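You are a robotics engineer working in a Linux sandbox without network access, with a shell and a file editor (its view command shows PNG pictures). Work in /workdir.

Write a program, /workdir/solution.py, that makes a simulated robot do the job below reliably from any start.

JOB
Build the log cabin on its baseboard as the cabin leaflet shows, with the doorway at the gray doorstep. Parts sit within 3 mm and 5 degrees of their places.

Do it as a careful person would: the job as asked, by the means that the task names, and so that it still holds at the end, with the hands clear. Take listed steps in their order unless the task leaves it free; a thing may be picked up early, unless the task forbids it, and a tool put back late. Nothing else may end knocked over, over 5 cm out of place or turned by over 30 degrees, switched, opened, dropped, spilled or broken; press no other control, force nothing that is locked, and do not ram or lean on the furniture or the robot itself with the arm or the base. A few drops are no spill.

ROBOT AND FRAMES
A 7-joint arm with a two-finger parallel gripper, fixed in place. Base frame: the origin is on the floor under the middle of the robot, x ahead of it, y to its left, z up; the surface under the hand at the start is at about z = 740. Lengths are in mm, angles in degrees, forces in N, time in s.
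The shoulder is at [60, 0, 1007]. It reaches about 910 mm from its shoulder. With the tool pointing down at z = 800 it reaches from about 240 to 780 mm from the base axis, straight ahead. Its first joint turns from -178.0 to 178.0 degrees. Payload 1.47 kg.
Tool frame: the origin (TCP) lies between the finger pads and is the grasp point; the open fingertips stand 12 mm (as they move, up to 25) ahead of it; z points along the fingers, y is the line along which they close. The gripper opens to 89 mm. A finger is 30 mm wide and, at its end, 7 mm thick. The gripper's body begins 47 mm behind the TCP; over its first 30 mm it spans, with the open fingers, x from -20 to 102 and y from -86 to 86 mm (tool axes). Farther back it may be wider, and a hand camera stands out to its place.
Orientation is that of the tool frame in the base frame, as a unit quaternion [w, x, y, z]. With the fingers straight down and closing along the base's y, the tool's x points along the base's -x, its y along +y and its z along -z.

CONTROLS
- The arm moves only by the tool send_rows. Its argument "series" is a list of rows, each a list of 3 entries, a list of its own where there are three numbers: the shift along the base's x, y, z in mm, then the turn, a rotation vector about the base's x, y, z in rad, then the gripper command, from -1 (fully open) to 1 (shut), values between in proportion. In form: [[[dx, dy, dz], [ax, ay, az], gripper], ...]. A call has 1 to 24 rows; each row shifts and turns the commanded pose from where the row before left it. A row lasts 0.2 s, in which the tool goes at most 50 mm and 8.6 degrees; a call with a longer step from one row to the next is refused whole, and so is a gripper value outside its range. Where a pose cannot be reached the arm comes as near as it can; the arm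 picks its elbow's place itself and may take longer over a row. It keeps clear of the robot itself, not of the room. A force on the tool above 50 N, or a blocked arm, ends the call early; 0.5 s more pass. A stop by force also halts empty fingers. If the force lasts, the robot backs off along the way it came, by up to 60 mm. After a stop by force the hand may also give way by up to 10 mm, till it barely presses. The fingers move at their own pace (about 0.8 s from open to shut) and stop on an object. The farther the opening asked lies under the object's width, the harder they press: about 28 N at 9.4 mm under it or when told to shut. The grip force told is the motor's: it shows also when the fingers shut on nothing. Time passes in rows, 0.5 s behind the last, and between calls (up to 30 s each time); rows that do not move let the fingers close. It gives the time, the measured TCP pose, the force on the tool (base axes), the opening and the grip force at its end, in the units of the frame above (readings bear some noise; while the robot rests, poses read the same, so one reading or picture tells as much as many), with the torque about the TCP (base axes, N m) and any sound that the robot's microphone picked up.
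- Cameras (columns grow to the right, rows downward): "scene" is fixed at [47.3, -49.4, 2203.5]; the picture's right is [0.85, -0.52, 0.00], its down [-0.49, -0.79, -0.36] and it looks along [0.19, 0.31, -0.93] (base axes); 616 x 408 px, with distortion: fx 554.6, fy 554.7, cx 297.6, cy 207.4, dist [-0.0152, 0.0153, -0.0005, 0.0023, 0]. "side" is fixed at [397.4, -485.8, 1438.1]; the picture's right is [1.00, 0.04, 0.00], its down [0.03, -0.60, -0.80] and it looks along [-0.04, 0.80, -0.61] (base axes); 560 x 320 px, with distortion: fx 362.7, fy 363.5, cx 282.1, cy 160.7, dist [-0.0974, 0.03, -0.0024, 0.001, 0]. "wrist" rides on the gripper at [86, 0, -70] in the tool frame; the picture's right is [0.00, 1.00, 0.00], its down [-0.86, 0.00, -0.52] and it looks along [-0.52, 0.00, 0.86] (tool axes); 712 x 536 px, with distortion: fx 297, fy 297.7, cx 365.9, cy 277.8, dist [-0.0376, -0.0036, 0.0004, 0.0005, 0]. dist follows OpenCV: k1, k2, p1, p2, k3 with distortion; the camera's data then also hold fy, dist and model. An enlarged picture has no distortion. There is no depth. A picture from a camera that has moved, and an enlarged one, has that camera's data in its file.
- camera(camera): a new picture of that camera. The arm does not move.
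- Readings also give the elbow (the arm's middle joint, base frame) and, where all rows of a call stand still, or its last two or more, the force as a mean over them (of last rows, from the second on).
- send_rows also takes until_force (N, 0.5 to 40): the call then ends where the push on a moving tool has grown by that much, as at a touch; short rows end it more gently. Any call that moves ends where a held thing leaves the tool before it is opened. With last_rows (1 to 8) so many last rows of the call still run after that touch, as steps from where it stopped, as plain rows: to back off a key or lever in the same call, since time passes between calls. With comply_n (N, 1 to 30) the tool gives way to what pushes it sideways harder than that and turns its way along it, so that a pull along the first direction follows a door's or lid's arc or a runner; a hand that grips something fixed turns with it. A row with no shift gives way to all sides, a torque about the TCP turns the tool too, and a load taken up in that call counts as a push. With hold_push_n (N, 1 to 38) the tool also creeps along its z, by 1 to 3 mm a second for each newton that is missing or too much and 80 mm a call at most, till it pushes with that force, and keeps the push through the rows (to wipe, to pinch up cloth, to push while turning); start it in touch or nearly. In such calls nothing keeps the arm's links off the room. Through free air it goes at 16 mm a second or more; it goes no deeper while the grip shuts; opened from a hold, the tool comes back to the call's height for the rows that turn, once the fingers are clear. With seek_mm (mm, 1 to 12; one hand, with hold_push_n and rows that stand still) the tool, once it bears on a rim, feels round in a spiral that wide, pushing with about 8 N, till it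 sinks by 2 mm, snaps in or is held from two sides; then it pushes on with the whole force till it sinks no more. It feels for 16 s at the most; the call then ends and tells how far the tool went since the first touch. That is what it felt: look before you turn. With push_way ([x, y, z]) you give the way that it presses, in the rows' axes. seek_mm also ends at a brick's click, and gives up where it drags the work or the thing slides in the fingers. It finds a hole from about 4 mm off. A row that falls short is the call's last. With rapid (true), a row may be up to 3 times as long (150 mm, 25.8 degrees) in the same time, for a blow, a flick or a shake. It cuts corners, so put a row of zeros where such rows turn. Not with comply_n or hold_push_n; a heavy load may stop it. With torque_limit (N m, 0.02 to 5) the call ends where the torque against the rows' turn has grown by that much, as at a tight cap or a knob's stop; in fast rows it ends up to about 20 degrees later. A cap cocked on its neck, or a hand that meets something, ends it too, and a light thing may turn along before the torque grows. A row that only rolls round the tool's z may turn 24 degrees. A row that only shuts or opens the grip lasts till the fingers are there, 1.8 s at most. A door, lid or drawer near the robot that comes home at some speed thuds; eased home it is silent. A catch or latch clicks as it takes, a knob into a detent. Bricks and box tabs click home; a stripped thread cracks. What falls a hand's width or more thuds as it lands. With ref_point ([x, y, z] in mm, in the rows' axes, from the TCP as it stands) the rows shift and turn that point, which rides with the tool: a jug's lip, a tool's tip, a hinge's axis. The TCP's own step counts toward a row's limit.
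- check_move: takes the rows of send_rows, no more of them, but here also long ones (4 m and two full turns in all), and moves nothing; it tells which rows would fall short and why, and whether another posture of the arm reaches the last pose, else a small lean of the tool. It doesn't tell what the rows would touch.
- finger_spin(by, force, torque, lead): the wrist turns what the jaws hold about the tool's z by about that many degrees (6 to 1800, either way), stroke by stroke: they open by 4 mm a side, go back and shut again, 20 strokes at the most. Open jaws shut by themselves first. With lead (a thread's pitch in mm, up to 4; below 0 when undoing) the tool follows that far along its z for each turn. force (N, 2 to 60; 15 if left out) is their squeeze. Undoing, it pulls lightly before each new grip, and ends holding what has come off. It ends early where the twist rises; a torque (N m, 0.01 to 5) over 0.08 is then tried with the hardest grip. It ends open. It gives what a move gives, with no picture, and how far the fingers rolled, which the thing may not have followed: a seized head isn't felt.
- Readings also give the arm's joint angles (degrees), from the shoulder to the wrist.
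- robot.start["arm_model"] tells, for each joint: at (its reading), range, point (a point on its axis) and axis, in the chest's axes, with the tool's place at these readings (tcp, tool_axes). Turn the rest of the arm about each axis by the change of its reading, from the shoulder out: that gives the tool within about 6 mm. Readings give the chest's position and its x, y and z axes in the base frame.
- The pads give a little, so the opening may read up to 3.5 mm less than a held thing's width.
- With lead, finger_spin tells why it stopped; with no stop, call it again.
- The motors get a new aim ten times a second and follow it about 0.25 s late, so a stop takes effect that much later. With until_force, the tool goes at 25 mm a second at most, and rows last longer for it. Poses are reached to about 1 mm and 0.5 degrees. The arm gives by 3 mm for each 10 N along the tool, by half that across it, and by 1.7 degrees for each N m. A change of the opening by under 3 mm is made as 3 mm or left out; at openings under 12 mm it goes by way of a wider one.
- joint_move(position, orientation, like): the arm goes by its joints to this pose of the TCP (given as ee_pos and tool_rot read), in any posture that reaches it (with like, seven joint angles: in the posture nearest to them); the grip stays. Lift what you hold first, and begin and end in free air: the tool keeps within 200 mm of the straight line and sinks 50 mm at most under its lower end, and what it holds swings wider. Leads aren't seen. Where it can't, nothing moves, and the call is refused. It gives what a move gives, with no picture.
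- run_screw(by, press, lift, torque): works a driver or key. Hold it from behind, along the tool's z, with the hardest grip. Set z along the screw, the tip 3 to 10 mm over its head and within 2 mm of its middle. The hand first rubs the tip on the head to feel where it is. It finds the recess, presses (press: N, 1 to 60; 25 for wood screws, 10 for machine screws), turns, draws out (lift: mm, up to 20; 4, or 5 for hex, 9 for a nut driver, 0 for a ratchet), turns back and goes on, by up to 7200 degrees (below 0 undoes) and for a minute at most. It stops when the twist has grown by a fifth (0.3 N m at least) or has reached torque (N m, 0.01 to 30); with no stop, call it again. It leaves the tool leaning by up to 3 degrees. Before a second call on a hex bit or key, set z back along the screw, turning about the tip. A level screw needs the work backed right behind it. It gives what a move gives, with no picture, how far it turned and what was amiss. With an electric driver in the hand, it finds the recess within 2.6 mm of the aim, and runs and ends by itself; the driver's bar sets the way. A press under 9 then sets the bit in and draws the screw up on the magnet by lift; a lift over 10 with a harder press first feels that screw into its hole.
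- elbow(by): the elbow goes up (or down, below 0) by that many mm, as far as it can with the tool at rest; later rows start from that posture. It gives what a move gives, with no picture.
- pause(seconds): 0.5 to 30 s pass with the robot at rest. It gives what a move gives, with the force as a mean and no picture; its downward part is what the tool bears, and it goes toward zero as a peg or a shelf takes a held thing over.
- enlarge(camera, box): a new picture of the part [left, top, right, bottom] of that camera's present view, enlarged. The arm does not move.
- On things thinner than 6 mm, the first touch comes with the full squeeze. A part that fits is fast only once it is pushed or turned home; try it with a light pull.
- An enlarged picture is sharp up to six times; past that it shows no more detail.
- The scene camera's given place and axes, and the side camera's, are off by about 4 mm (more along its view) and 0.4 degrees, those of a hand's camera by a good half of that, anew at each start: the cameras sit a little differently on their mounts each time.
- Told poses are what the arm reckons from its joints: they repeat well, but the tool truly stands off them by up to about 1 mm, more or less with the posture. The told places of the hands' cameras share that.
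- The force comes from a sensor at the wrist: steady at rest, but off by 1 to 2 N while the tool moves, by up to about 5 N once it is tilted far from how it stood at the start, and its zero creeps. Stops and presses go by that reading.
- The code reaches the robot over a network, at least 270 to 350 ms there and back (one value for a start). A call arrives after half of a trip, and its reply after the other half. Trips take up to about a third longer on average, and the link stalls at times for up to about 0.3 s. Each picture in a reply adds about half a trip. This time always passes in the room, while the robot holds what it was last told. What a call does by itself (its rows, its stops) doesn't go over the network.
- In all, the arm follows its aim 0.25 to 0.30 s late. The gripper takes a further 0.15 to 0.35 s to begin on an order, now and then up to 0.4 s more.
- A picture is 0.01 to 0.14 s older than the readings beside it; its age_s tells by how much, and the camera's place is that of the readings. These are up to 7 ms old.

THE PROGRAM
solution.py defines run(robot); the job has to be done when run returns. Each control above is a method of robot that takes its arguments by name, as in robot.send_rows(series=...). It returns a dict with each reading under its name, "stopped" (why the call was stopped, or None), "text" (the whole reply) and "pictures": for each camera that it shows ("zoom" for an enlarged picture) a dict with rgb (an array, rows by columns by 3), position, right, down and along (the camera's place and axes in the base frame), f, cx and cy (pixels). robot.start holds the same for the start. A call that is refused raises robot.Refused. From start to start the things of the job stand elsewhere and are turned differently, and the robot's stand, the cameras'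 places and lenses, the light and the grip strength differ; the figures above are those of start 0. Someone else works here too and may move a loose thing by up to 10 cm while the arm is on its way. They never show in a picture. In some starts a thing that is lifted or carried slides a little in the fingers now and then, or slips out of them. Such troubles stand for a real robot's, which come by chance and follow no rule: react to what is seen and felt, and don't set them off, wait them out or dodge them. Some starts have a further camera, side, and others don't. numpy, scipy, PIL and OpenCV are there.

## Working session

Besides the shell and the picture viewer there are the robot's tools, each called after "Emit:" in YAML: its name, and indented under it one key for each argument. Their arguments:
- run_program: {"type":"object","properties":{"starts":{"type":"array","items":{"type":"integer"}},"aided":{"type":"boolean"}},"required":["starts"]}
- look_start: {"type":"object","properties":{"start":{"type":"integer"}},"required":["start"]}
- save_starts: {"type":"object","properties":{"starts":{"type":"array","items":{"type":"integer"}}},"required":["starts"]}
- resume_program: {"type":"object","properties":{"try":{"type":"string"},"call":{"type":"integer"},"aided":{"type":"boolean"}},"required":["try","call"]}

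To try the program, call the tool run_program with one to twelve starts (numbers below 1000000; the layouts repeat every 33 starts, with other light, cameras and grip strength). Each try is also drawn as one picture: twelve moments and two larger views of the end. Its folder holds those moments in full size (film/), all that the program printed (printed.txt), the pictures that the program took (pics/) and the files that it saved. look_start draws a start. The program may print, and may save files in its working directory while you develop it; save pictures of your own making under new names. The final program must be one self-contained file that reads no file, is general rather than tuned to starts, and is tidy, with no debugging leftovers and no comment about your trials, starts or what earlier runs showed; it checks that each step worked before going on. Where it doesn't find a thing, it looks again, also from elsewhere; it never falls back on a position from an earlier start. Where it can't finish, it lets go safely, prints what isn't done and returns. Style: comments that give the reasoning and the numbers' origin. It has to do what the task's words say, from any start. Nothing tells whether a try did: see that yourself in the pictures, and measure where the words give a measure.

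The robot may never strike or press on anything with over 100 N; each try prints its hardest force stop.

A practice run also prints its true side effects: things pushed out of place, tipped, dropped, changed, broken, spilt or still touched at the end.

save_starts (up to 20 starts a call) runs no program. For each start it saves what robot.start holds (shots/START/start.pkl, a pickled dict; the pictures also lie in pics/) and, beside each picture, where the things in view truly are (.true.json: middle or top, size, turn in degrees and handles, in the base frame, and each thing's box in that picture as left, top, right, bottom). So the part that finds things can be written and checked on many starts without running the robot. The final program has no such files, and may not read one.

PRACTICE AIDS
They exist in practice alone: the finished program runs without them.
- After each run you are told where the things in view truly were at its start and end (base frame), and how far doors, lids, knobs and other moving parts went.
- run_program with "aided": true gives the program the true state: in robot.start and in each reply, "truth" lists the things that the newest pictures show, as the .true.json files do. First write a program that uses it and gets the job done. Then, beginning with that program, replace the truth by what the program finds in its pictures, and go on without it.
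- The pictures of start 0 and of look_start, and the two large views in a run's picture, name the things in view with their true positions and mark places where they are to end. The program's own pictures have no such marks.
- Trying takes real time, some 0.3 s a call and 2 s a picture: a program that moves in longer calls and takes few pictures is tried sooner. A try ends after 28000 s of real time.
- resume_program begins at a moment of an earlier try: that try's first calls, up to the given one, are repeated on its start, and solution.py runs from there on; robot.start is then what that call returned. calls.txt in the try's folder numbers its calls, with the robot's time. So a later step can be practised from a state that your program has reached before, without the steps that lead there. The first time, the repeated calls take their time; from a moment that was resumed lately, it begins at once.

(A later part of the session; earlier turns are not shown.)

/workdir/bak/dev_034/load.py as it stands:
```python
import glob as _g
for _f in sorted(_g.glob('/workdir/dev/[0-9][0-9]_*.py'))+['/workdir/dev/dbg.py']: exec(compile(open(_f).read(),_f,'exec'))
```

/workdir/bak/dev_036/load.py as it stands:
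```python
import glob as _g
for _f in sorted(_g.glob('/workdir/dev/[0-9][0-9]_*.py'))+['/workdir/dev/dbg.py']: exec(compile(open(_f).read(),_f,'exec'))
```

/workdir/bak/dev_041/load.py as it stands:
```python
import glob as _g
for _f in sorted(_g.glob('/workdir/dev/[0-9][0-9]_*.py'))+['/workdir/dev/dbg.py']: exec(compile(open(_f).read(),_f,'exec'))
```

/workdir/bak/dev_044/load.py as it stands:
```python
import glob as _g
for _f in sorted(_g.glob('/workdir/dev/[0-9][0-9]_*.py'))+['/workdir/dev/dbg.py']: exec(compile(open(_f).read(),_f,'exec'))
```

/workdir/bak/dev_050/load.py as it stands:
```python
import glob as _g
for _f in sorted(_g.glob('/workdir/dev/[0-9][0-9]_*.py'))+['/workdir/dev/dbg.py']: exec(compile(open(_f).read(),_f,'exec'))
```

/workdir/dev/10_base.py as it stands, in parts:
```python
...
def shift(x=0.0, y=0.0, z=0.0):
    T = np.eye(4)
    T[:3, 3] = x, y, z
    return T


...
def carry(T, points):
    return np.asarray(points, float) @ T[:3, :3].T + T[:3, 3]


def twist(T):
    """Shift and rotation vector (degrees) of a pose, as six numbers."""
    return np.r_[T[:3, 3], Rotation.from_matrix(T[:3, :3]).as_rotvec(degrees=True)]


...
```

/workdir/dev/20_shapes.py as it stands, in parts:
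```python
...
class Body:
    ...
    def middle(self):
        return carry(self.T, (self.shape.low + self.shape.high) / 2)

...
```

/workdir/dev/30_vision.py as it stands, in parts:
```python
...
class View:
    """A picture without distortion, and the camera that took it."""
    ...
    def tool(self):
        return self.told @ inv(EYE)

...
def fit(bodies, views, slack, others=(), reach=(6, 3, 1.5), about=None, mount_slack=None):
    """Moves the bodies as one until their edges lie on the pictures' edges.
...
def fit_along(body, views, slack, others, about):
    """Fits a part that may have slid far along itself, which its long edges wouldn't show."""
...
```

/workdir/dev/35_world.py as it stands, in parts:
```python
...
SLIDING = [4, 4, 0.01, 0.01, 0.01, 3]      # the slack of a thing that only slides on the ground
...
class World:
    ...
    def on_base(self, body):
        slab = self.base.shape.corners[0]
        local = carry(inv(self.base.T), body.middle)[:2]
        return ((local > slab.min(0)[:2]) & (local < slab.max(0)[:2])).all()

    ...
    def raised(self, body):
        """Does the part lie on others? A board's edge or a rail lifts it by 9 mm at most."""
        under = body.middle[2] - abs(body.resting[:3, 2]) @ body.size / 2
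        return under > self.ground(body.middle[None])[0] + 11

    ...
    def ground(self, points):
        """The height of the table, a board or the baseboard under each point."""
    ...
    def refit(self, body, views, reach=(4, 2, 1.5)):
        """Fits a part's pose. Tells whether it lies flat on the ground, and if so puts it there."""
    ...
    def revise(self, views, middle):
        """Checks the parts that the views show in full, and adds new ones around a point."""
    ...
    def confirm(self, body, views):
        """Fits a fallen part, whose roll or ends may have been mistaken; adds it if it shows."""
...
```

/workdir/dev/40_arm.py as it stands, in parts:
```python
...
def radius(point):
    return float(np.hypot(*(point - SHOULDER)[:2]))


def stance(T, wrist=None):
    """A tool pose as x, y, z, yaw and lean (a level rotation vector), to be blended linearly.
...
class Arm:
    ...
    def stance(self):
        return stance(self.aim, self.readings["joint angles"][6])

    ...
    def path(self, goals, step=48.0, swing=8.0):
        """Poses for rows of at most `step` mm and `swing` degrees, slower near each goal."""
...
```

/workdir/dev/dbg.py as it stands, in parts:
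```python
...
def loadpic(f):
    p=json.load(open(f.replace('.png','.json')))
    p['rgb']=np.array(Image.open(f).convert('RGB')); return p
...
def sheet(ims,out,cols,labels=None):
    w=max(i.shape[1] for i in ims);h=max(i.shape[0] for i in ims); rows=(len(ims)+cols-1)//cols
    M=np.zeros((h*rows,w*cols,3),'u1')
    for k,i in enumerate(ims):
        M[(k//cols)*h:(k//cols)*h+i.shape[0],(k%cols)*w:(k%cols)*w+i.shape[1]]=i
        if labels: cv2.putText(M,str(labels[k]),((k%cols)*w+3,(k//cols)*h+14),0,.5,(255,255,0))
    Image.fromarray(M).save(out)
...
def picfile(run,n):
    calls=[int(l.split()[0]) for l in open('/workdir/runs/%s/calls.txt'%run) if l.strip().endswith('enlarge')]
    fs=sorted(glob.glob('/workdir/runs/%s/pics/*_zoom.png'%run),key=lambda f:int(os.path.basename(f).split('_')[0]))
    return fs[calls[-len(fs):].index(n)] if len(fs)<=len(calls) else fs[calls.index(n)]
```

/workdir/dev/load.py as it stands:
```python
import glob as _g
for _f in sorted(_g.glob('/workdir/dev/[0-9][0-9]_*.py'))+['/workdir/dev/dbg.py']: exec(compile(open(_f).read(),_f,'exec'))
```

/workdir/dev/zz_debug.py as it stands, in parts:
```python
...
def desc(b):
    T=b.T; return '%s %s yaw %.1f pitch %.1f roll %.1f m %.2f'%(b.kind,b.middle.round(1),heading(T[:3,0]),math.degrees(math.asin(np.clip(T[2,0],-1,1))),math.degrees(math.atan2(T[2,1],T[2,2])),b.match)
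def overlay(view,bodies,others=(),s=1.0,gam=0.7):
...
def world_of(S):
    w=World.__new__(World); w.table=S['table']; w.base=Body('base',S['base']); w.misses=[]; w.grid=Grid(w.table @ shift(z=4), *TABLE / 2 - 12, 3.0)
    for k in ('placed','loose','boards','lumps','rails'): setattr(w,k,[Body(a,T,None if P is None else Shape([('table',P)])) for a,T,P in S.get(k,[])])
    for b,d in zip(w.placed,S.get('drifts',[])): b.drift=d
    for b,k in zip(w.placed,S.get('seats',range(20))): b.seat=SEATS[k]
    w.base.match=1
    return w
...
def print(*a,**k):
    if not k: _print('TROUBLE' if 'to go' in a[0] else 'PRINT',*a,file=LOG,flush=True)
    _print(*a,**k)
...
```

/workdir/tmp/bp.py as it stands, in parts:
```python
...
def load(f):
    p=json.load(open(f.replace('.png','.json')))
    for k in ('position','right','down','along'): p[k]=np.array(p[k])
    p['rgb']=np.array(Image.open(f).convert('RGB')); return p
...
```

View /workdir/tmp/a.png

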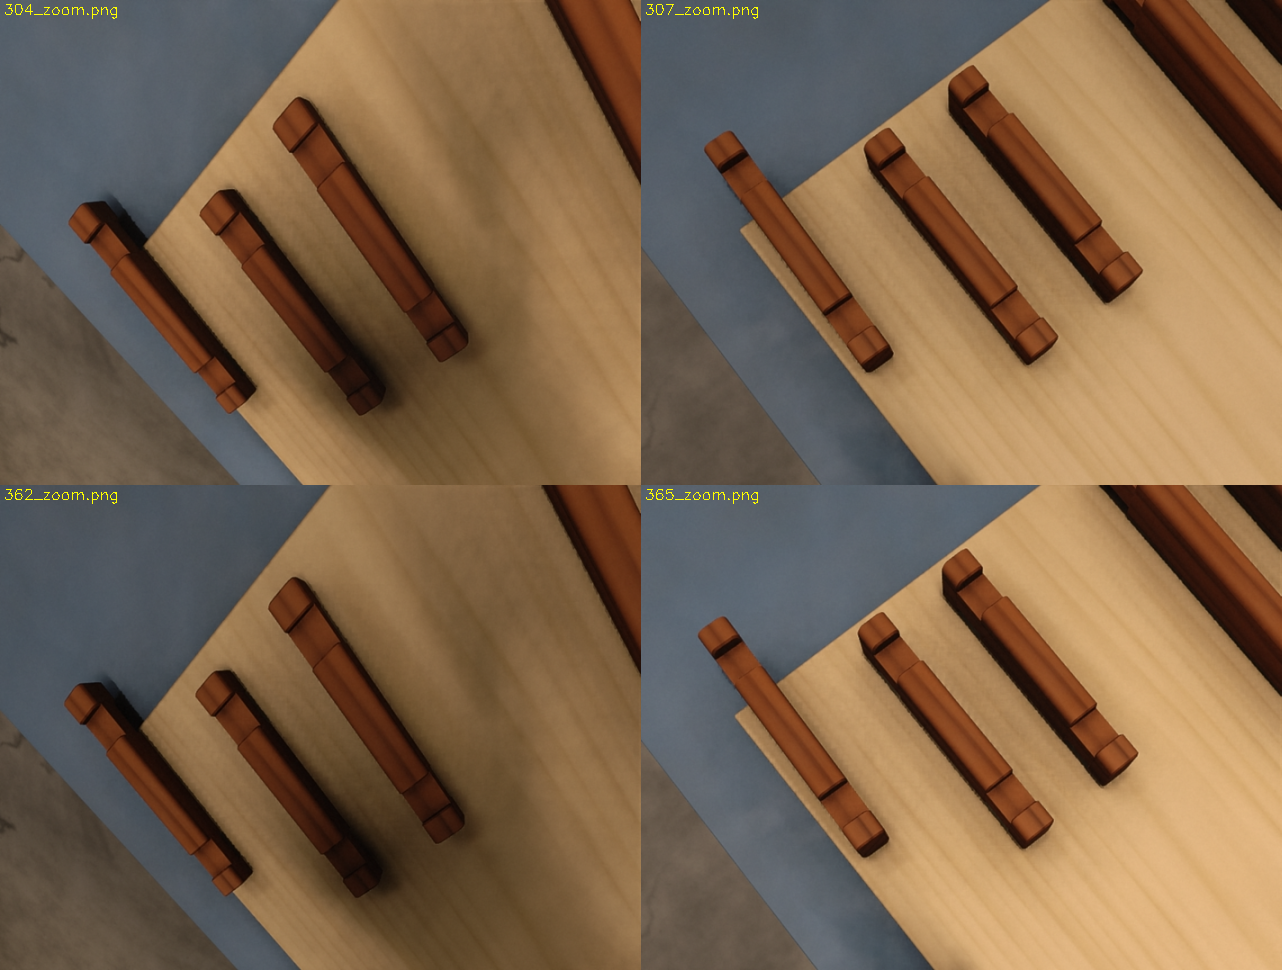

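```bash
cd /workdir && cat dev/30_vision.py
```

```text
# ---------------------------------------------------------------- pictures

# The hand's camera in the tool frame, as the robot's data give it.
EYE = frame(np.c_[[0, 1, 0], unit([-0.856, 0, -0.517]), unit([-0.517, 0, 0.856])],
            [85.8, 0.0, -70.7])
# Paints as ranges of (ln R/G, ln B/G), which shading hardly changes: from the
# lit to the shaded look, read off pictures that were balanced on the baseboard.
PAINTS = {
    "log": ((0.40, -0.45), (0.70, -0.65)),
    "gable": ((0.26, -0.72), (0.56, -0.88)),
    "slat": ((-0.30, -0.18), (-0.90, -0.62)),
    "base": ((-0.26, -0.57), (-0.36, -0.85)),
    "step": ((-0.03, -0.03), (0.0, 0.0)),
    "board": ((0.06, -0.20), (0.13, -0.36)),
    "table": ((-0.20, 0.14), (-0.45, 0.32)),
}
TABLE_TINT = np.array([-0.25, 0.18])


def tint(rgb):
    """The 4 grey levels that are added keep the grain of dark pixels small."""
    logs = np.log(np.maximum(rgb, 0) + 4.0)
    return logs[..., [0, 2]] - logs[..., 1:2]


def likeness(paint, tints, spread=0.2):
    a, b = np.array(PAINTS[paint], np.float32)
    along = np.clip((tints - a) @ (b - a) / ((b - a) @ (b - a)), 0, 1)
    return np.exp(-((tints - a - along[..., None] * (b - a)) ** 2).sum(-1) / spread ** 2)


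def colour_cast(views):
    """The table is the bluest thing in the room, which tells how a camera shifts all tints."""
    rgb = np.vstack([view.rgb[::3, ::3].reshape(-1, 3) for view in views])
    tints = tint(rgb[(rgb.max(1) > 60) & (rgb.max(1) < 250)])
    blue = tints[:, 1] - tints[:, 0]
    return np.median(tints[blue > np.percentile(blue, 99) - 0.15], axis=0) - TABLE_TINT


def tip_ahead(opening):
    """The fingertips' lead over the TCP: on 55 mm links they swing from 12 (open) to 25 mm."""
    return math.sqrt(55.0 ** 2 - (opening / 2 - 9.0) ** 2) - 30.0


class View:
    """A picture without distortion, and the camera that took it."""

    def __init__(self, picture, opening=None, mount=np.eye(4), cast=np.zeros(2)):
        self.f, self.centre = picture["f"], np.array([picture["cx"], picture["cy"]])
        rgb = np.asarray(picture["rgb"], np.float32)
        self.known = np.ones(rgb.shape[:2], np.float32)
        if picture.get("dist") is not None:
            told = np.array([[self.f, 0, self.centre[0]], [0, picture["fy"], self.centre[1]],
                             [0, 0, 1]])
            ideal = told.copy()
            ideal[1, 1] = self.f
            rgb, self.known = (cv2.undistort(image, told, np.array(picture["dist"], float),
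                                             None, ideal) for image in (rgb, self.known))
        self.rgb = cv2.GaussianBlur(rgb, (0, 0), 0.7)
        axes = Rotation.from_matrix(np.c_[picture["right"], picture["down"], picture["along"]])
        self.told = frame(axes.as_matrix(), picture["position"])
        self.T = self.told @ mount
        self.cast = cast
        self.opening = opening     # None for a fixed camera

    @property
    def eye(self):
        return self.T[:3, 3]

    @property
    def tool(self):
        return self.told @ inv(EYE)

    def project(self, points):
        local = carry(inv(self.T), points)
        depth = local[..., 2].clip(1.0)
        return self.centre + self.f * local[..., :2] / depth[..., None], depth

    def sees(self, points, margin=4):
        """Which points lie in the picture and aren't behind the fingers."""
        pixels, depth = self.project(points)
        size = np.array(self.rgb.shape[1::-1])
        seen = (depth > 20) & ((pixels > margin) & (pixels < size - 1 - margin)).all(-1)
        if self.opening is not None:
            eye, local = carry(inv(self.tool), self.eye), carry(inv(self.tool), points)
            reach = np.minimum(1, (tip_ahead(self.opening) + 3 - eye[2])
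                               / (local[..., 2] - eye[2]).clip(1e-3))
            seen &= eye[0] + reach * (local[..., 0] - eye[0]) > 20
        return seen

    def covered(self, bodies, spare=1.5, paints=tuple(PAINTS)):
        """A mask of the pixels that the bodies' pieces in those paints fill, with mm to spare."""
        mask = np.zeros(self.known.shape, np.uint8)
        for body in bodies:
            for paint, corners in zip(body.shape.paints, body.shape.corners):
                pixels, depth = self.project(carry(body.T, corners))
                if paint in paints and depth.min() > 20:
                    outline = cv2.convexHull(pixels.round().astype(np.int32))
                    cv2.fillConvexPoly(mask, outline, 1)
                    rim = 1 + int(2 * spare * self.f / depth.min())
                    cv2.polylines(mask, [outline], True, 1, rim)
        return mask

    def sample(self, pixels, image=None):
        return cv2.remap(self.rgb if image is None else image, pixels.astype(np.float32), None,
                         cv2.INTER_LINEAR, borderMode=cv2.BORDER_REPLICATE)


class Edges:
    """A body's visible edge points in a view, each with the picture's edges across it."""

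    def __init__(self, body, view, others, reach):
        shape, R = body.shape, body.T[:3, :3]
        at, a, b = carry(body.T, shape.at), shape.side_a @ R.T, shape.side_b @ R.T
        sight = unit(at - view.eye)
        swap = ((a - b) * sight).sum(1) > 0
        a, b = np.where(swap[:, None], b, a), np.where(swap[:, None], a, b)
        face_a, face_b = -(a * sight).sum(1), -(b * sight).sum(1)
        outline = (face_a > 0) & (face_b <= 0)
        # The light comes from above: a crease shows where its faces rise differently.
        crease = (face_b > 0.15) & ((a * b).sum(1) < 0.75) & (abs(a[:, 2] - b[:, 2]) > 0.4)
        keep = np.flatnonzero((outline | crease) & view.sees(at))
        for other in others:
            keep = keep[other.hits(view.eye, at[keep]) < 0]
        self.view, self.at, self.span = view, at[keep], shape.span[keep]
        self.count = len(keep)
        if not self.count:
            return
        a, b, sight, outline, face_a = a[keep], b[keep], sight[keep], outline[keep], face_a[keep]
        tangent = shape.tangent[keep] @ R.T
        self.span = self.span * np.linalg.norm(np.cross(tangent, sight), axis=1)
        # `across` is square to the edge and to the sight line, and leads away from face a.
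        self.across = unit(np.cross(tangent, sight))
        over_a = np.cross(tangent, a)
        over_a *= -np.sign((over_a * b).sum(1, keepdims=True))
        self.across *= -np.sign((self.across * over_a).sum(1, keepdims=True) + 1e-9)
        paints = np.array(shape.paints)[shape.piece[keep]]
        alike = ~outline
        for other in others:
            behind = other.hits(view.eye, self.at + self.across + 300 * sight)
            alike |= (behind >= 0) & (np.array(other.shape.paints)[behind] == paints)
        brighter = np.where(outline, 0, np.sign(a[:, 2] - b[:, 2]))
        shaded = outline & (a[:, 2] < 0.1) & (face_a > 0.12)
        self._search(reach, paints, alike, brighter, shaded)
        self.sure = ~alike
        # The foot of a steep face runs into its own shadow, so it is a poor measure.
        self.worth = self.span * np.where(shaded, 1.0 if body.aloft else 0.15, 1.0)

    def _search(self, reach, paints, alike, brighter, shaded):
        view = self.view
        pixels, depth = view.project(self.at)
        self.grain = depth / view.f                              # mm for a pixel
        pitch = max(np.median(self.grain), 0.2)
        way = view.project(self.at + pitch * self.across)[0] - pixels
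        n = int(reach / pitch) + 6
        steps = np.arange(-n, n + 1)
        line = pixels[:, None] + steps[None, :, None] * way[:, None]
        aside = way[:, None, ::-1] * [1.5, -1.5]
        rgb = sum(view.sample(line + k * aside) for k in (-1, 0, 1)) / 3
        rise = np.linalg.norm(rgb[:, 2:] - rgb[:, :-2], axis=2)
        before, peak, after = rise[:, 2:-4], rise[:, 3:-3], rise[:, 4:-2]
        self.offsets = pitch * (steps[4:-4] + np.clip(
            0.5 * (after - before) / np.maximum(2 * peak - before - after, 1e-3), -0.5, 0.5))
        inner = (rgb[:, 1:-7] + rgb[:, 2:-6]) / 2
        outer = (rgb[:, 6:-2] + rgb[:, 7:-1]) / 2
        contrast = np.linalg.norm(np.log((inner + 15) / (outer + 15)), axis=2)
        step_down = (inner - outer).sum(2) > 0
        dark = np.clip((48 - inner.max(2)) / 22, 0, 1)
        like_in, like_out = np.zeros((2,) + peak.shape)
        for paint in set(paints):
            rows = paints == paint
            like_in[rows] = likeness(paint, tint(inner[rows]) - view.cast)
            like_out[rows] = likeness(paint, tint(outer[rows]) - view.cast)
        # An outline has the part's paint inside and another outside. A steep
        # face may be nearly black, and is darker than the ground behind it.
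        trust = np.where(shaded[:, None], np.maximum(like_in, dark) * np.where(step_down, 0.2, 1),
                         np.maximum(like_in, 0.25 * dark)) * (1 - 0.9 * like_out)
        order = np.where(brighter[:, None] == 0, 0.3, 0.6 * (step_down == (brighter[:, None] > 0)))
        trust = np.where(alike[:, None], order * np.maximum(like_in, like_out), trust)
        self.weights = (trust * contrast ** 2 / (contrast ** 2 + 0.25 ** 2)
                        * ((peak > before) & (peak >= after) & (peak > 3)))

    def pull(self, moved, width):
        """Mean offset and weight of the picture's edges near points that have `moved` across."""
        width = np.maximum(width, 0.7 * self.grain)[:, None]
        gaps = self.offsets - moved[:, None]
        near = self.weights * np.exp(-0.5 * (gaps / width) ** 2)
        total = near.sum(1)
        return (near * gaps).sum(1) / (total + 1e-9), total / (total + 0.15)


def fit(bodies, views, slack, others=(), reach=(6, 3, 1.5), about=None, mount_slack=None):
    """Moves the bodies as one until their edges lie on the pictures' edges.

    slack: how far (mm and degrees, in the frame `about`) they are expected to be off.
    With mount_slack the camera's seat on the hand is fitted too, and returned.
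    Sets each body's match.
    """
    about = bodies[0].T.copy() if about is None else about
    starts, seats = [b.T for b in bodies], [v.T for v in views]
    everything = list(bodies) + [b for b in others if b not in bodies
                                 and any(b.near(own, 40) for own in bodies)]
    stiffness = np.r_[slack, np.full(6, 1e-6) if mount_slack is None else mount_slack] ** -2.0
    change = np.zeros(12)
    for limit in reach:
        seen = [(b, Edges(b, v, everything, limit)) for b in bodies for v in views]
        seen = [(b, e) for b, e in seen if e.count]
        here = about @ untwist(change[:6])
        slopes = [np.c_[_slopes(e, here), -_slopes(e, e.view.T)] for _, e in seen]
        step = np.zeros(12)
        for width in limit * np.array([0.6, 0.45, 0.35, 0.25, 0.18, 0.18]):
            normal, side = np.diag(stiffness), -stiffness * (change + step)
            for (_, e), slope in zip(seen, slopes):
                gap, weight = e.pull(slope @ step, width)
                # Neighbouring points err alike: 8 mm of edge count as one measurement.
                weight = weight * e.worth / 8 / (0.15 ** 2 + (0.4 * e.grain) ** 2)
                normal, side = normal + (slope.T * weight) @ slope, side + slope.T @ (weight * gap)
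            step += np.linalg.solve(normal, side)
        change += step
        for body, start in zip(bodies, starts):
            body.T = about @ untwist(change[:6]) @ inv(about) @ start
        for view, seat in zip(views, seats):
            view.T = seat @ untwist(change[6:])
    for body in bodies:
        found, total = 0.0, 15.0   # a scrap of outline proves little
        for (owner, e), slope in zip(seen, slopes):
            if owner is body:
                found += (e.pull(slope @ step, 0.4)[1] * e.span)[e.sure].sum()
                total += e.span[e.sure].sum()
        body.match = found / total
    return untwist(change[6:])


def fit_along(body, views, slack, others, about):
    """Fits a part that may have slid far along itself, which its long edges wouldn't show."""
    start, tries = body.T, []
    for slide in (0, -7, 7, -14, 14, -21, 21, -28, 28):
        body.T = start @ shift(x=slide)
        fit([body], views, slack, others, (5, 2.5, 1.2), about)
        tries.append((body.match - 0.001 * abs(slide), body.T))
    body.match, body.T = max(tries, key=lambda pair: pair[0])


def _slopes(edges, T):
    """How far each point moves across its edge for 1 mm or 1 degree of a twist in frame T."""
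    moment = np.radians(np.cross(edges.at - T[:3, 3], edges.across))
    return np.c_[edges.across @ T[:3, :3], moment @ T[:3, :3]]
```

```bash
cd /workdir && cat > tmp/ex.py <<'E'
exec(open('/workdir/dev/load.py').read())
def looks(run,a,b):
    return [int(l.split()[0]) for l in open('/workdir/runs/%s/calls.txt'%run) if l.strip().endswith('enlarge') and a<int(l.split()[0])<=b]
def case(run,n):
    S=pickle.load(open('/workdir/runs/%s/s%04d.pkl'%(run,n),'rb')); w=world_of(S)
    return S,w
def views_of(run,S,ns):
    return [View(loadpic(picfile(run,k)),S['asked'] if S['asked']>5 else 0,S['mount'],S['cast']) for k in ns]
E
cat > tmp/t1.py <<'E'
exec(open('/workdir/tmp/ex.py').read())
run='051_start107'; S,w=case(run,260); vs=views_of(run,S,[263,266])
print(twist(S['mount']))
for b in w.loose:
    if b.kind=='end': print(desc(b))
b=min((b for b in w.loose if b.kind=='end'),key=lambda b:radius(b.middle)); T0=b.T
w.loose.remove(b)
for V in (vs,vs[:1],vs[1:]):
    b.T=T0; fit([b],V,SLIDING,w.loose,(4,2,1.5),shift(*b.middle)); print('slide',len(V),desc(b))
b.T=T0; fit([b],vs,[5,5,5,.3,6,6],w.loose,(4,2,1.5)); print('free',desc(b))
b.T=T0; w.refit(b,vs); print('refit',desc(b))
sheet([overlay(v,[b],w.loose,1.0) for v in vs],'/workdir/tmp/a.png',2)
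for v in vs: print(v.tool[:3,3], stance(v.tool))
E
python3 tmp/t1.py; grep -n "map " runs/051_start107/log.txt | cut -c1-200
```

```text
[ 2.14  1.33 -3.47  0.28 -0.22  0.16]
end [ 15.  630.7 758.4] yaw -44.6 pitch -0.0 roll -0.0 m 0.00
end [-83.5 587.4 758.4] yaw 133.4 pitch -0.0 roll -0.0 m 0.00
end [-17.2 598.5 758.4] yaw -44.6 pitch -0.0 roll -0.0 m 0.00
slide 2 end [-15.8 598.2 758.4] yaw -45.4 pitch -0.0 roll -0.0 m 0.37
slide 1 end [-14.9 597.8 758.4] yaw -44.9 pitch -0.0 roll -0.0 m 0.58
slide 1 end [-16.8 597.8 758.4] yaw -44.6 pitch -0.0 roll -0.0 m 0.50
free end [-16.1 598.  756.5] yaw -44.7 pitch 0.5 roll 0.4 m 0.48
refit end [-15.9 598.1 758.4] yaw -45.5 pitch -0.0 roll 0.0 m 0.38
[ 28.55 567.17 916.92] [ 28.55 567.17 916.92  94.25  -3.16  14.93]
[ -1.78 471.88 868.26] [ -1.78 471.88 868.26  97.53  34.57   4.32]
1:63 map base [318.2 417.  755.1] yaw -45.1 pitch 0.1 roll 0.0 m 0.68 mount [2.14, 1.33, -3.47, 0.28, -0.22, 0.16] tz 739.6 boards 2 lumps 3 rails 4 {'long': 4, 'end': 6, 'slat': 4, 'door': 4, 'gable'
```

View /workdir/tmp/a.png

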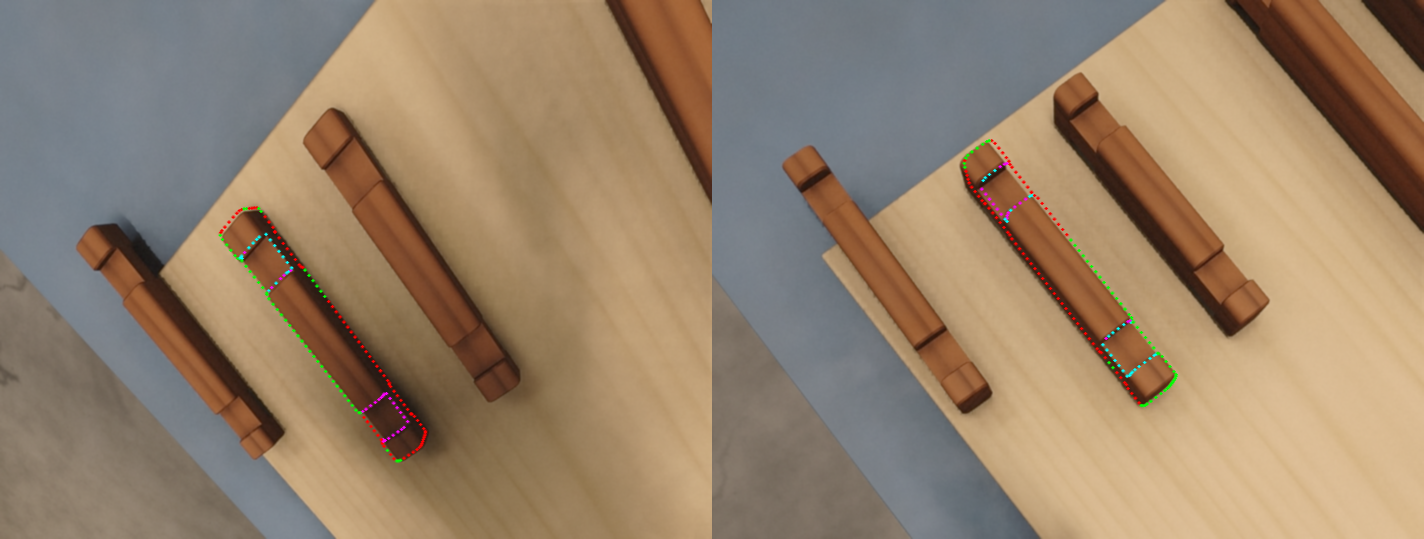

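```bash
cd /workdir && cat > tmp/t2.py <<'E'
exec(open('/workdir/tmp/ex.py').read())
run='051_start106'; S,w=case(run,199) if os.path.exists('/workdir/runs/051_start106/s0199.pkl') else None; ns=looks(run,199,211); print(ns)
vs=views_of(run,S,ns); vs[2].opening=34
for b in w.loose:
    if b.kind=='long': print(desc(b))
b=min((b for b in w.loose if b.kind=='long'),key=lambda b:np.linalg.norm(b.middle-[452,308,758])); w.loose.remove(b)
new=w.revise(vs[:2],b.middle); print([desc(n) for n in new]); b=new[0]
for o in w.loose:
    if o.kind=='long': print(desc(o))
seen=b.T
ims=[overlay(vs[2],[b],w.loose,1.0)]
fit_along(b,[vs[2]],SLIDING,w.cabin+w.loose,shift(*b.middle)); print(desc(b),abs(b.points-carry(seen,b.shape.points)).max())
ims.append(overlay(vs[2],[b],w.loose,1.0))
sheet(ims,'/workdir/tmp/a.png',2)
E
python3 tmp/t2.py; for s in 109 100; do echo "## $s"; grep -v "line_up\|^   h \|^ee_pos\|^tool_rot\|^   to \|^   at \|unwind" runs/051_start$s/log.txt | tail -n 52 | cut -c1-165 | grep -v "^[0-9]* fetch" ; done
```

```text
[203, 206, 210]
long [430.1 307.7 756.3] yaw -89.8 pitch 0.0 roll 90.0 m 0.00
long [452.8 308.4 758.8] yaw -89.7 pitch 0.0 roll 0.0 m 0.00
long [495.7 309.7 758.8] yaw -88.2 pitch 0.0 roll 0.0 m 0.00
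long [549.1 399.6 758.8] yaw 75.8 pitch -0.0 roll -0.0 m 0.00
['long [452.5 308.4 758.8] yaw 90.3 pitch -0.0 roll 0.0 m 0.53']
long [429.8 307.8 756.3] yaw -89.7 pitch 0.0 roll 90.0 m 0.70
long [495.9 309.9 758.8] yaw -88.2 pitch 0.0 roll -0.0 m 0.61
long [549.1 399.6 758.8] yaw 75.8 pitch -0.0 roll -0.0 m 0.00
long [452.5 308.4 758.8] yaw 90.3 pitch -0.0 roll 0.0 m 0.53
long [451.6 308.7 758.8] yaw 90.0 pitch 0.0 roll 0.0 m 0.24 1.389703421923798
## 109
648 == left gable of course 7 off 0.28 [-0.2  0.8  0.2  0.  -0.  -0.4] m 0.57 t 1153
655 == right gable of course 7 off 0.49 [ 0.2 -1.4 -0.4  0.   0.  -0.7] m 0.60 t 1162
661  examine slat [388.3 -40.2 750.7] yaw -43.7 pitch 9.1 roll 53.6 m 0.52
669  drag [388.3 -40.2 809.5] [297.8  66.7 809.5] 
676  examine slat [ 368.8 -168.1  760.1] yaw 95.4 pitch 0.0 roll -0.0 m 0.49
685  pick slat [ 368.7 -168.8  760.1] yaw 95.2 pitch 0.0 roll -0.0 m 0.71 hold [-12.   0.  23.] lean 0 open 52.6 -> 32.8
701 == lower back roof slat off 0.82 [ 2.4  0.5  0.1  1.4 -0.   0.1] m 0.73 t 1255
709  shove [543.6 248.3 868.2] [544.3 239.9 868.2]
715 == lower back roof slat off 0.46 [ 1.2  0.5  0.4  1.4 -0.   0.2] m 0.72 t 1283
TROUBLE With 3 parts to go: the roof slat isn't where it was seen.
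722  stock: missing {'slat': 1} surplus {}
759  stock done: missing {} surplus {} ['slat [383.9 -41.5 761. ] yaw -44.0 pitch 8.6 roll -7.7 m 0.48']
766 == lower back roof slat off 0.50 [1.2 0.6 0.6 1.5 0.  0.1] m 0.73 t 1366
774  examine slat [388.5 -40.  751. ] yaw -43.8 pitch 9.1 roll 53.4 m 0.53
782  drag [388.5 -40.  809.8] [298.1  66.8 809.8] 
TROUBLE With 3 parts to go: the roof slat isn't where it was seen.
789  stock: missing {'slat': 1} surplus {}
823  stock done: missing {} surplus {} ['slat [383.7 -41.9 761.3] yaw -43.8 pitch 9.1 roll -6.9 m 0.54']
829 == lower back roof slat off 0.44 [ 1.1  0.5  0.4  1.5 -0.1  0.1] m 0.73 t 1483
835  examine slat [383.  -43.2 757.2] yaw -43.7 pitch 8.9 roll 139.0 m 0.51
845  shove [ 467.4 -119.4  794.5] [374.2 -30.3 794.5]
852  examine slat [359.8 -12.9 752.2] yaw -44.3 pitch 7.2 roll 136.6 m 0.47
860  drag [359.8 -12.9 806.2] [296.   64.1 806.2] 
867  examine slat [345.2   4.7 755.2] yaw 135.6 pitch -7.1 roll -0.2 m 0.51
876  pick slat [345.2   4.6 755.2] yaw 135.4 pitch -7.1 roll -0.2 m 0.68 hold [-12.   0.  23.] lean 7 open 52.6 -> 32.8
892 == lower front roof slat off 0.42 [ 1.2  0.4 -0.2  1.7  0.2 -0.1] m 0.71 t 1621
900  examine slat [ 428.9 -161.4  760.1] yaw 98.4 pitch 0.0 roll -0.0 m 0.49
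909  pick slat [ 429.  -162.2  760.1] yaw 98.1 pitch 0.0 roll -0.0 m 0.69 hold [-7.  0. 23.] lean 0 open 52.6 -> 33.2
925 == upper back roof slat off 0.41 [ 0.2 -0.7  1.   2.  -0.1  0.2] m 0.64 t 1679
931  examine slat [ 482.4 -157.4  760.1] yaw 95.4 pitch -0.0 roll -0.0 m 0.53
940  pick slat [ 482.2 -158.1  760.1] yaw 95.7 pitch -0.0 roll -0.0 m 0.70 hold [-12.   0.  23.] lean 0 open 52.6 -> 32.8
956 == upper front roof slat off 0.44 [0.1 1.2 0.2 2.2 0.  0.2] m 0.69 t 1736
962 == lower back roof slat off 0.43 [ 1.2  0.5  0.1  0.4 -0.   0.1] m 0.77 t 1744
970 == lower front roof slat off 0.46 [ 1.2  0.7 -0.3  0.3  0.1  0. ] m 0.74 t 1755
977 == upper back roof slat off 0.49 [ 0.2 -1.   1.   2.3 -0.   0.1] m 0.60 t 1764
984 == upper front roof slat off 0.40 [ 0.2  0.8  0.   2.  -0.   0. ] m 0.69 t 1774
PRINT The cabin is built; each part was seen in its seat.
END
## 100
927  pick slat [555.4 137.2 761.4] yaw 136.0 pitch -0.0 roll -0.0 m 0.73 hold [-12.   0.  23.] lean 0 open 44.6 -> 32.6
   ! 931 send_rows stopped in row 4: the held thing left the tool; the commanded pose is now the measured one [0.8, 0.6, 0.5]
   SLIP at [452.5 398.4 924.3] t 1589.6 since grip 10.0 opening 0.0
TROUBLE With 2 parts to go: stopped in row 4: the held thing left the tool; the commanded pose is now the measured one.
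932  stock: missing {'slat': 1} surplus {}
984  stock done: missing {} surplus {} ['slat [444.2 395.8 863.6] yaw 138.6 pitch 0.2 roll 12.3 m 0.63']
991  examine slat [443.9 396.3 864.2] yaw 138.7 pitch -0.1 roll 8.7 m 0.68
TROUBLE With 2 parts to go: the fingers shut to 0 mm on the roof slat.
1001  stock: missing {} surplus {}
1035  stock done: missing {} surplus {} []
1041  examine slat [509.  427.4 744.4] yaw 137.0 pitch -0.0 roll -0.0 m 0.69
   short: from [515.  433.  789.  137.   -8.9   8.2] [36.7, 54.1, 12.3, 64.6, -10.7, 74.5, -88.0] 
1056  drag [512.5 431.1 775.2] [460.  491.5 775.2] 
TROUBLE With 2 parts to go: the roof slat isn't where it was seen.
1063  stock: missing {} surplus {}
1101  stock done: missing {} surplus {} []
1108  examine slat [482.  458.1 744.4] yaw 137.2 pitch -0.0 roll -0.0 m 0.71
   short: from [454.1 493.5 771.7 137.2  -9.    8.1] [39.9, 57.0, 19.4, 64.0, -15.9, 73.6, -78.4] 
1121  drag [485.4 461.8 775.2] [452.4 492.3 775.2] 
TROUBLE With 2 parts to go: the roof slat isn't where it was seen.
1129  stock: missing {} surplus {}
1163  stock done: missing {} surplus {} []
1169  examine slat [447.9 487.3 744.4] yaw 137.4 pitch -0.0 roll -0.0 m 0.72
1179  drag [451.3 491.  775.2] [449.1 500.8 775.2] 
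1185  examine slat [446.5 495.8 744.4] yaw 137.3 pitch -0.0 roll -0.0 m 0.68
1195  pick slat [448.2 496.6 744.4] yaw 137.7 pitch -0.0 roll -0.0 m 0.41 hold [-70.9  -0.   46. ] lean 15 open 38.6 -> 33.3
1202  put slat [220.8 458.7 752.5] yaw 45.3 pitch 0.0 roll 0.1 m 0.41
1208 == lower back roof slat off 0.68 [-0.9  1.7 -0.7  1.7  0.2  0. ] m 0.77 t 2062
1214 == lower front roof slat off 0.45 [ 0.7 -0.9  0.7  1.1 -0.1  0.2] m 0.77 t 2070
1221  examine slat [220.9 459.3 753.4] yaw 44.6 pitch 0.0 roll -0.0 m 0.62
1230  pick slat [221.2 458.9 753.4] yaw 44.8 pitch 0.0 roll -0.0 m 0.74 hold [-12.   0.  23.] lean 0 open 44.6 -> 32.6
1246 == upper back roof slat off 0.48 [-1.1  0.5  0.5  2.4  0.2  0.1] m 0.66 t 2124
1252  examine slat [595.1 178.9 761.4] yaw 136.2 pitch -0.0 roll -0.0 m 0.56
1261  pick slat [594.3 178.1 761.4] yaw 136.3 pitch -0.0 roll -0.0 m 0.74 hold [-12.   0.  23.] lean 0 open 44.6 -> 32.6
1277 == upper front roof slat off 0.43 [ 0.9 -0.6  0.7  1.4 -0.2  0.3] m 0.70 t 2179
1283 == lower back roof slat off 0.69 [-0.8  1.7 -0.9  1.4  0.2  0. ] m 0.77 t 2188
1289 == lower front roof slat off 0.45 [ 0.6 -1.   0.7  1.3 -0.1  0.2] m 0.78 t 2196
1296 == upper back roof slat off 0.44 [-0.9  0.3  0.1  2.2  0.3  0.1] m 0.57 t 2205
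1303 == upper front roof slat off 0.48 [ 1.  -0.6  0.8  1.6 -0.1  0.3] m 0.70 t 2214
PRINT The cabin is built; each part was seen in its seat.
END
```

View /workdir/tmp/a.png

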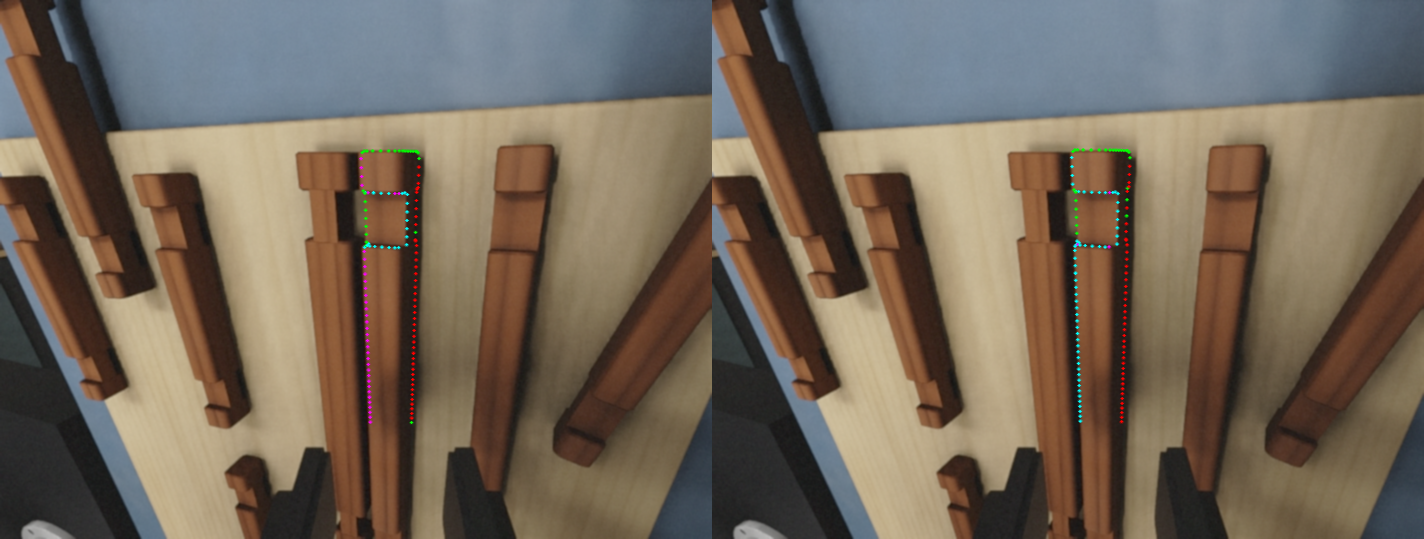

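```bash
cd /workdir && cat > tmp/t3.py <<'E'
exec(open('/workdir/tmp/ex.py').read())
run='051_start109'; print(sorted(os.path.basename(f) for f in glob.glob('runs/%s/s0[678]*.pkl'%run)))
S,w=case(run,766) if os.path.exists('runs/%s/s0766.pkl'%run) else None; ns=looks(run,766,774); print(ns)
vs=views_of(run,S,ns)
b=min((b for b in w.loose),key=lambda b:np.linalg.norm(b.middle-[384,-41,761])); w.loose.remove(b); print(desc(b),w.raised(b),w.on_base(b),w.ground(b.middle[None]))
T0=b.T
fit([b],vs,[6,6,6,10,5,5],w.cabin+w.loose,(8,4,2)); print('direct',desc(b),b.low)
ims=[overlay(v,[b],w.loose+w.cabin,1.0) for v in vs]
b.T=T0; print(w.confirm(b,vs),desc(b),b.low)
ims+=[overlay(v,[b],w.loose+w.cabin,1.0) for v in vs]
sheet(ims,'/workdir/tmp/a.png',2)
E
python3 tmp/t3.py
```

```text
['s0641.pkl', 's0655.pkl', 's0669.pkl', 's0715.pkl', 's0759.pkl', 's0766.pkl', 's0782.pkl', 's0823.pkl', 's0829.pkl', 's0845.pkl', 's0860.pkl', 's0892.pkl']
[770, 774]
slat [383.9 -41.5 761. ] yaw -44.0 pitch 8.6 roll -7.7 m 0.00 True False [740.09]
direct slat [383.7 -41.5 761. ] yaw -43.7 pitch 8.9 roll -6.6 m 0.49 [ 300.76 -121.84  740.62]
True slat [388.5 -40.  751. ] yaw -43.8 pitch 9.1 roll 53.4 m 0.53 [ 310.11 -118.33  720.52]
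```

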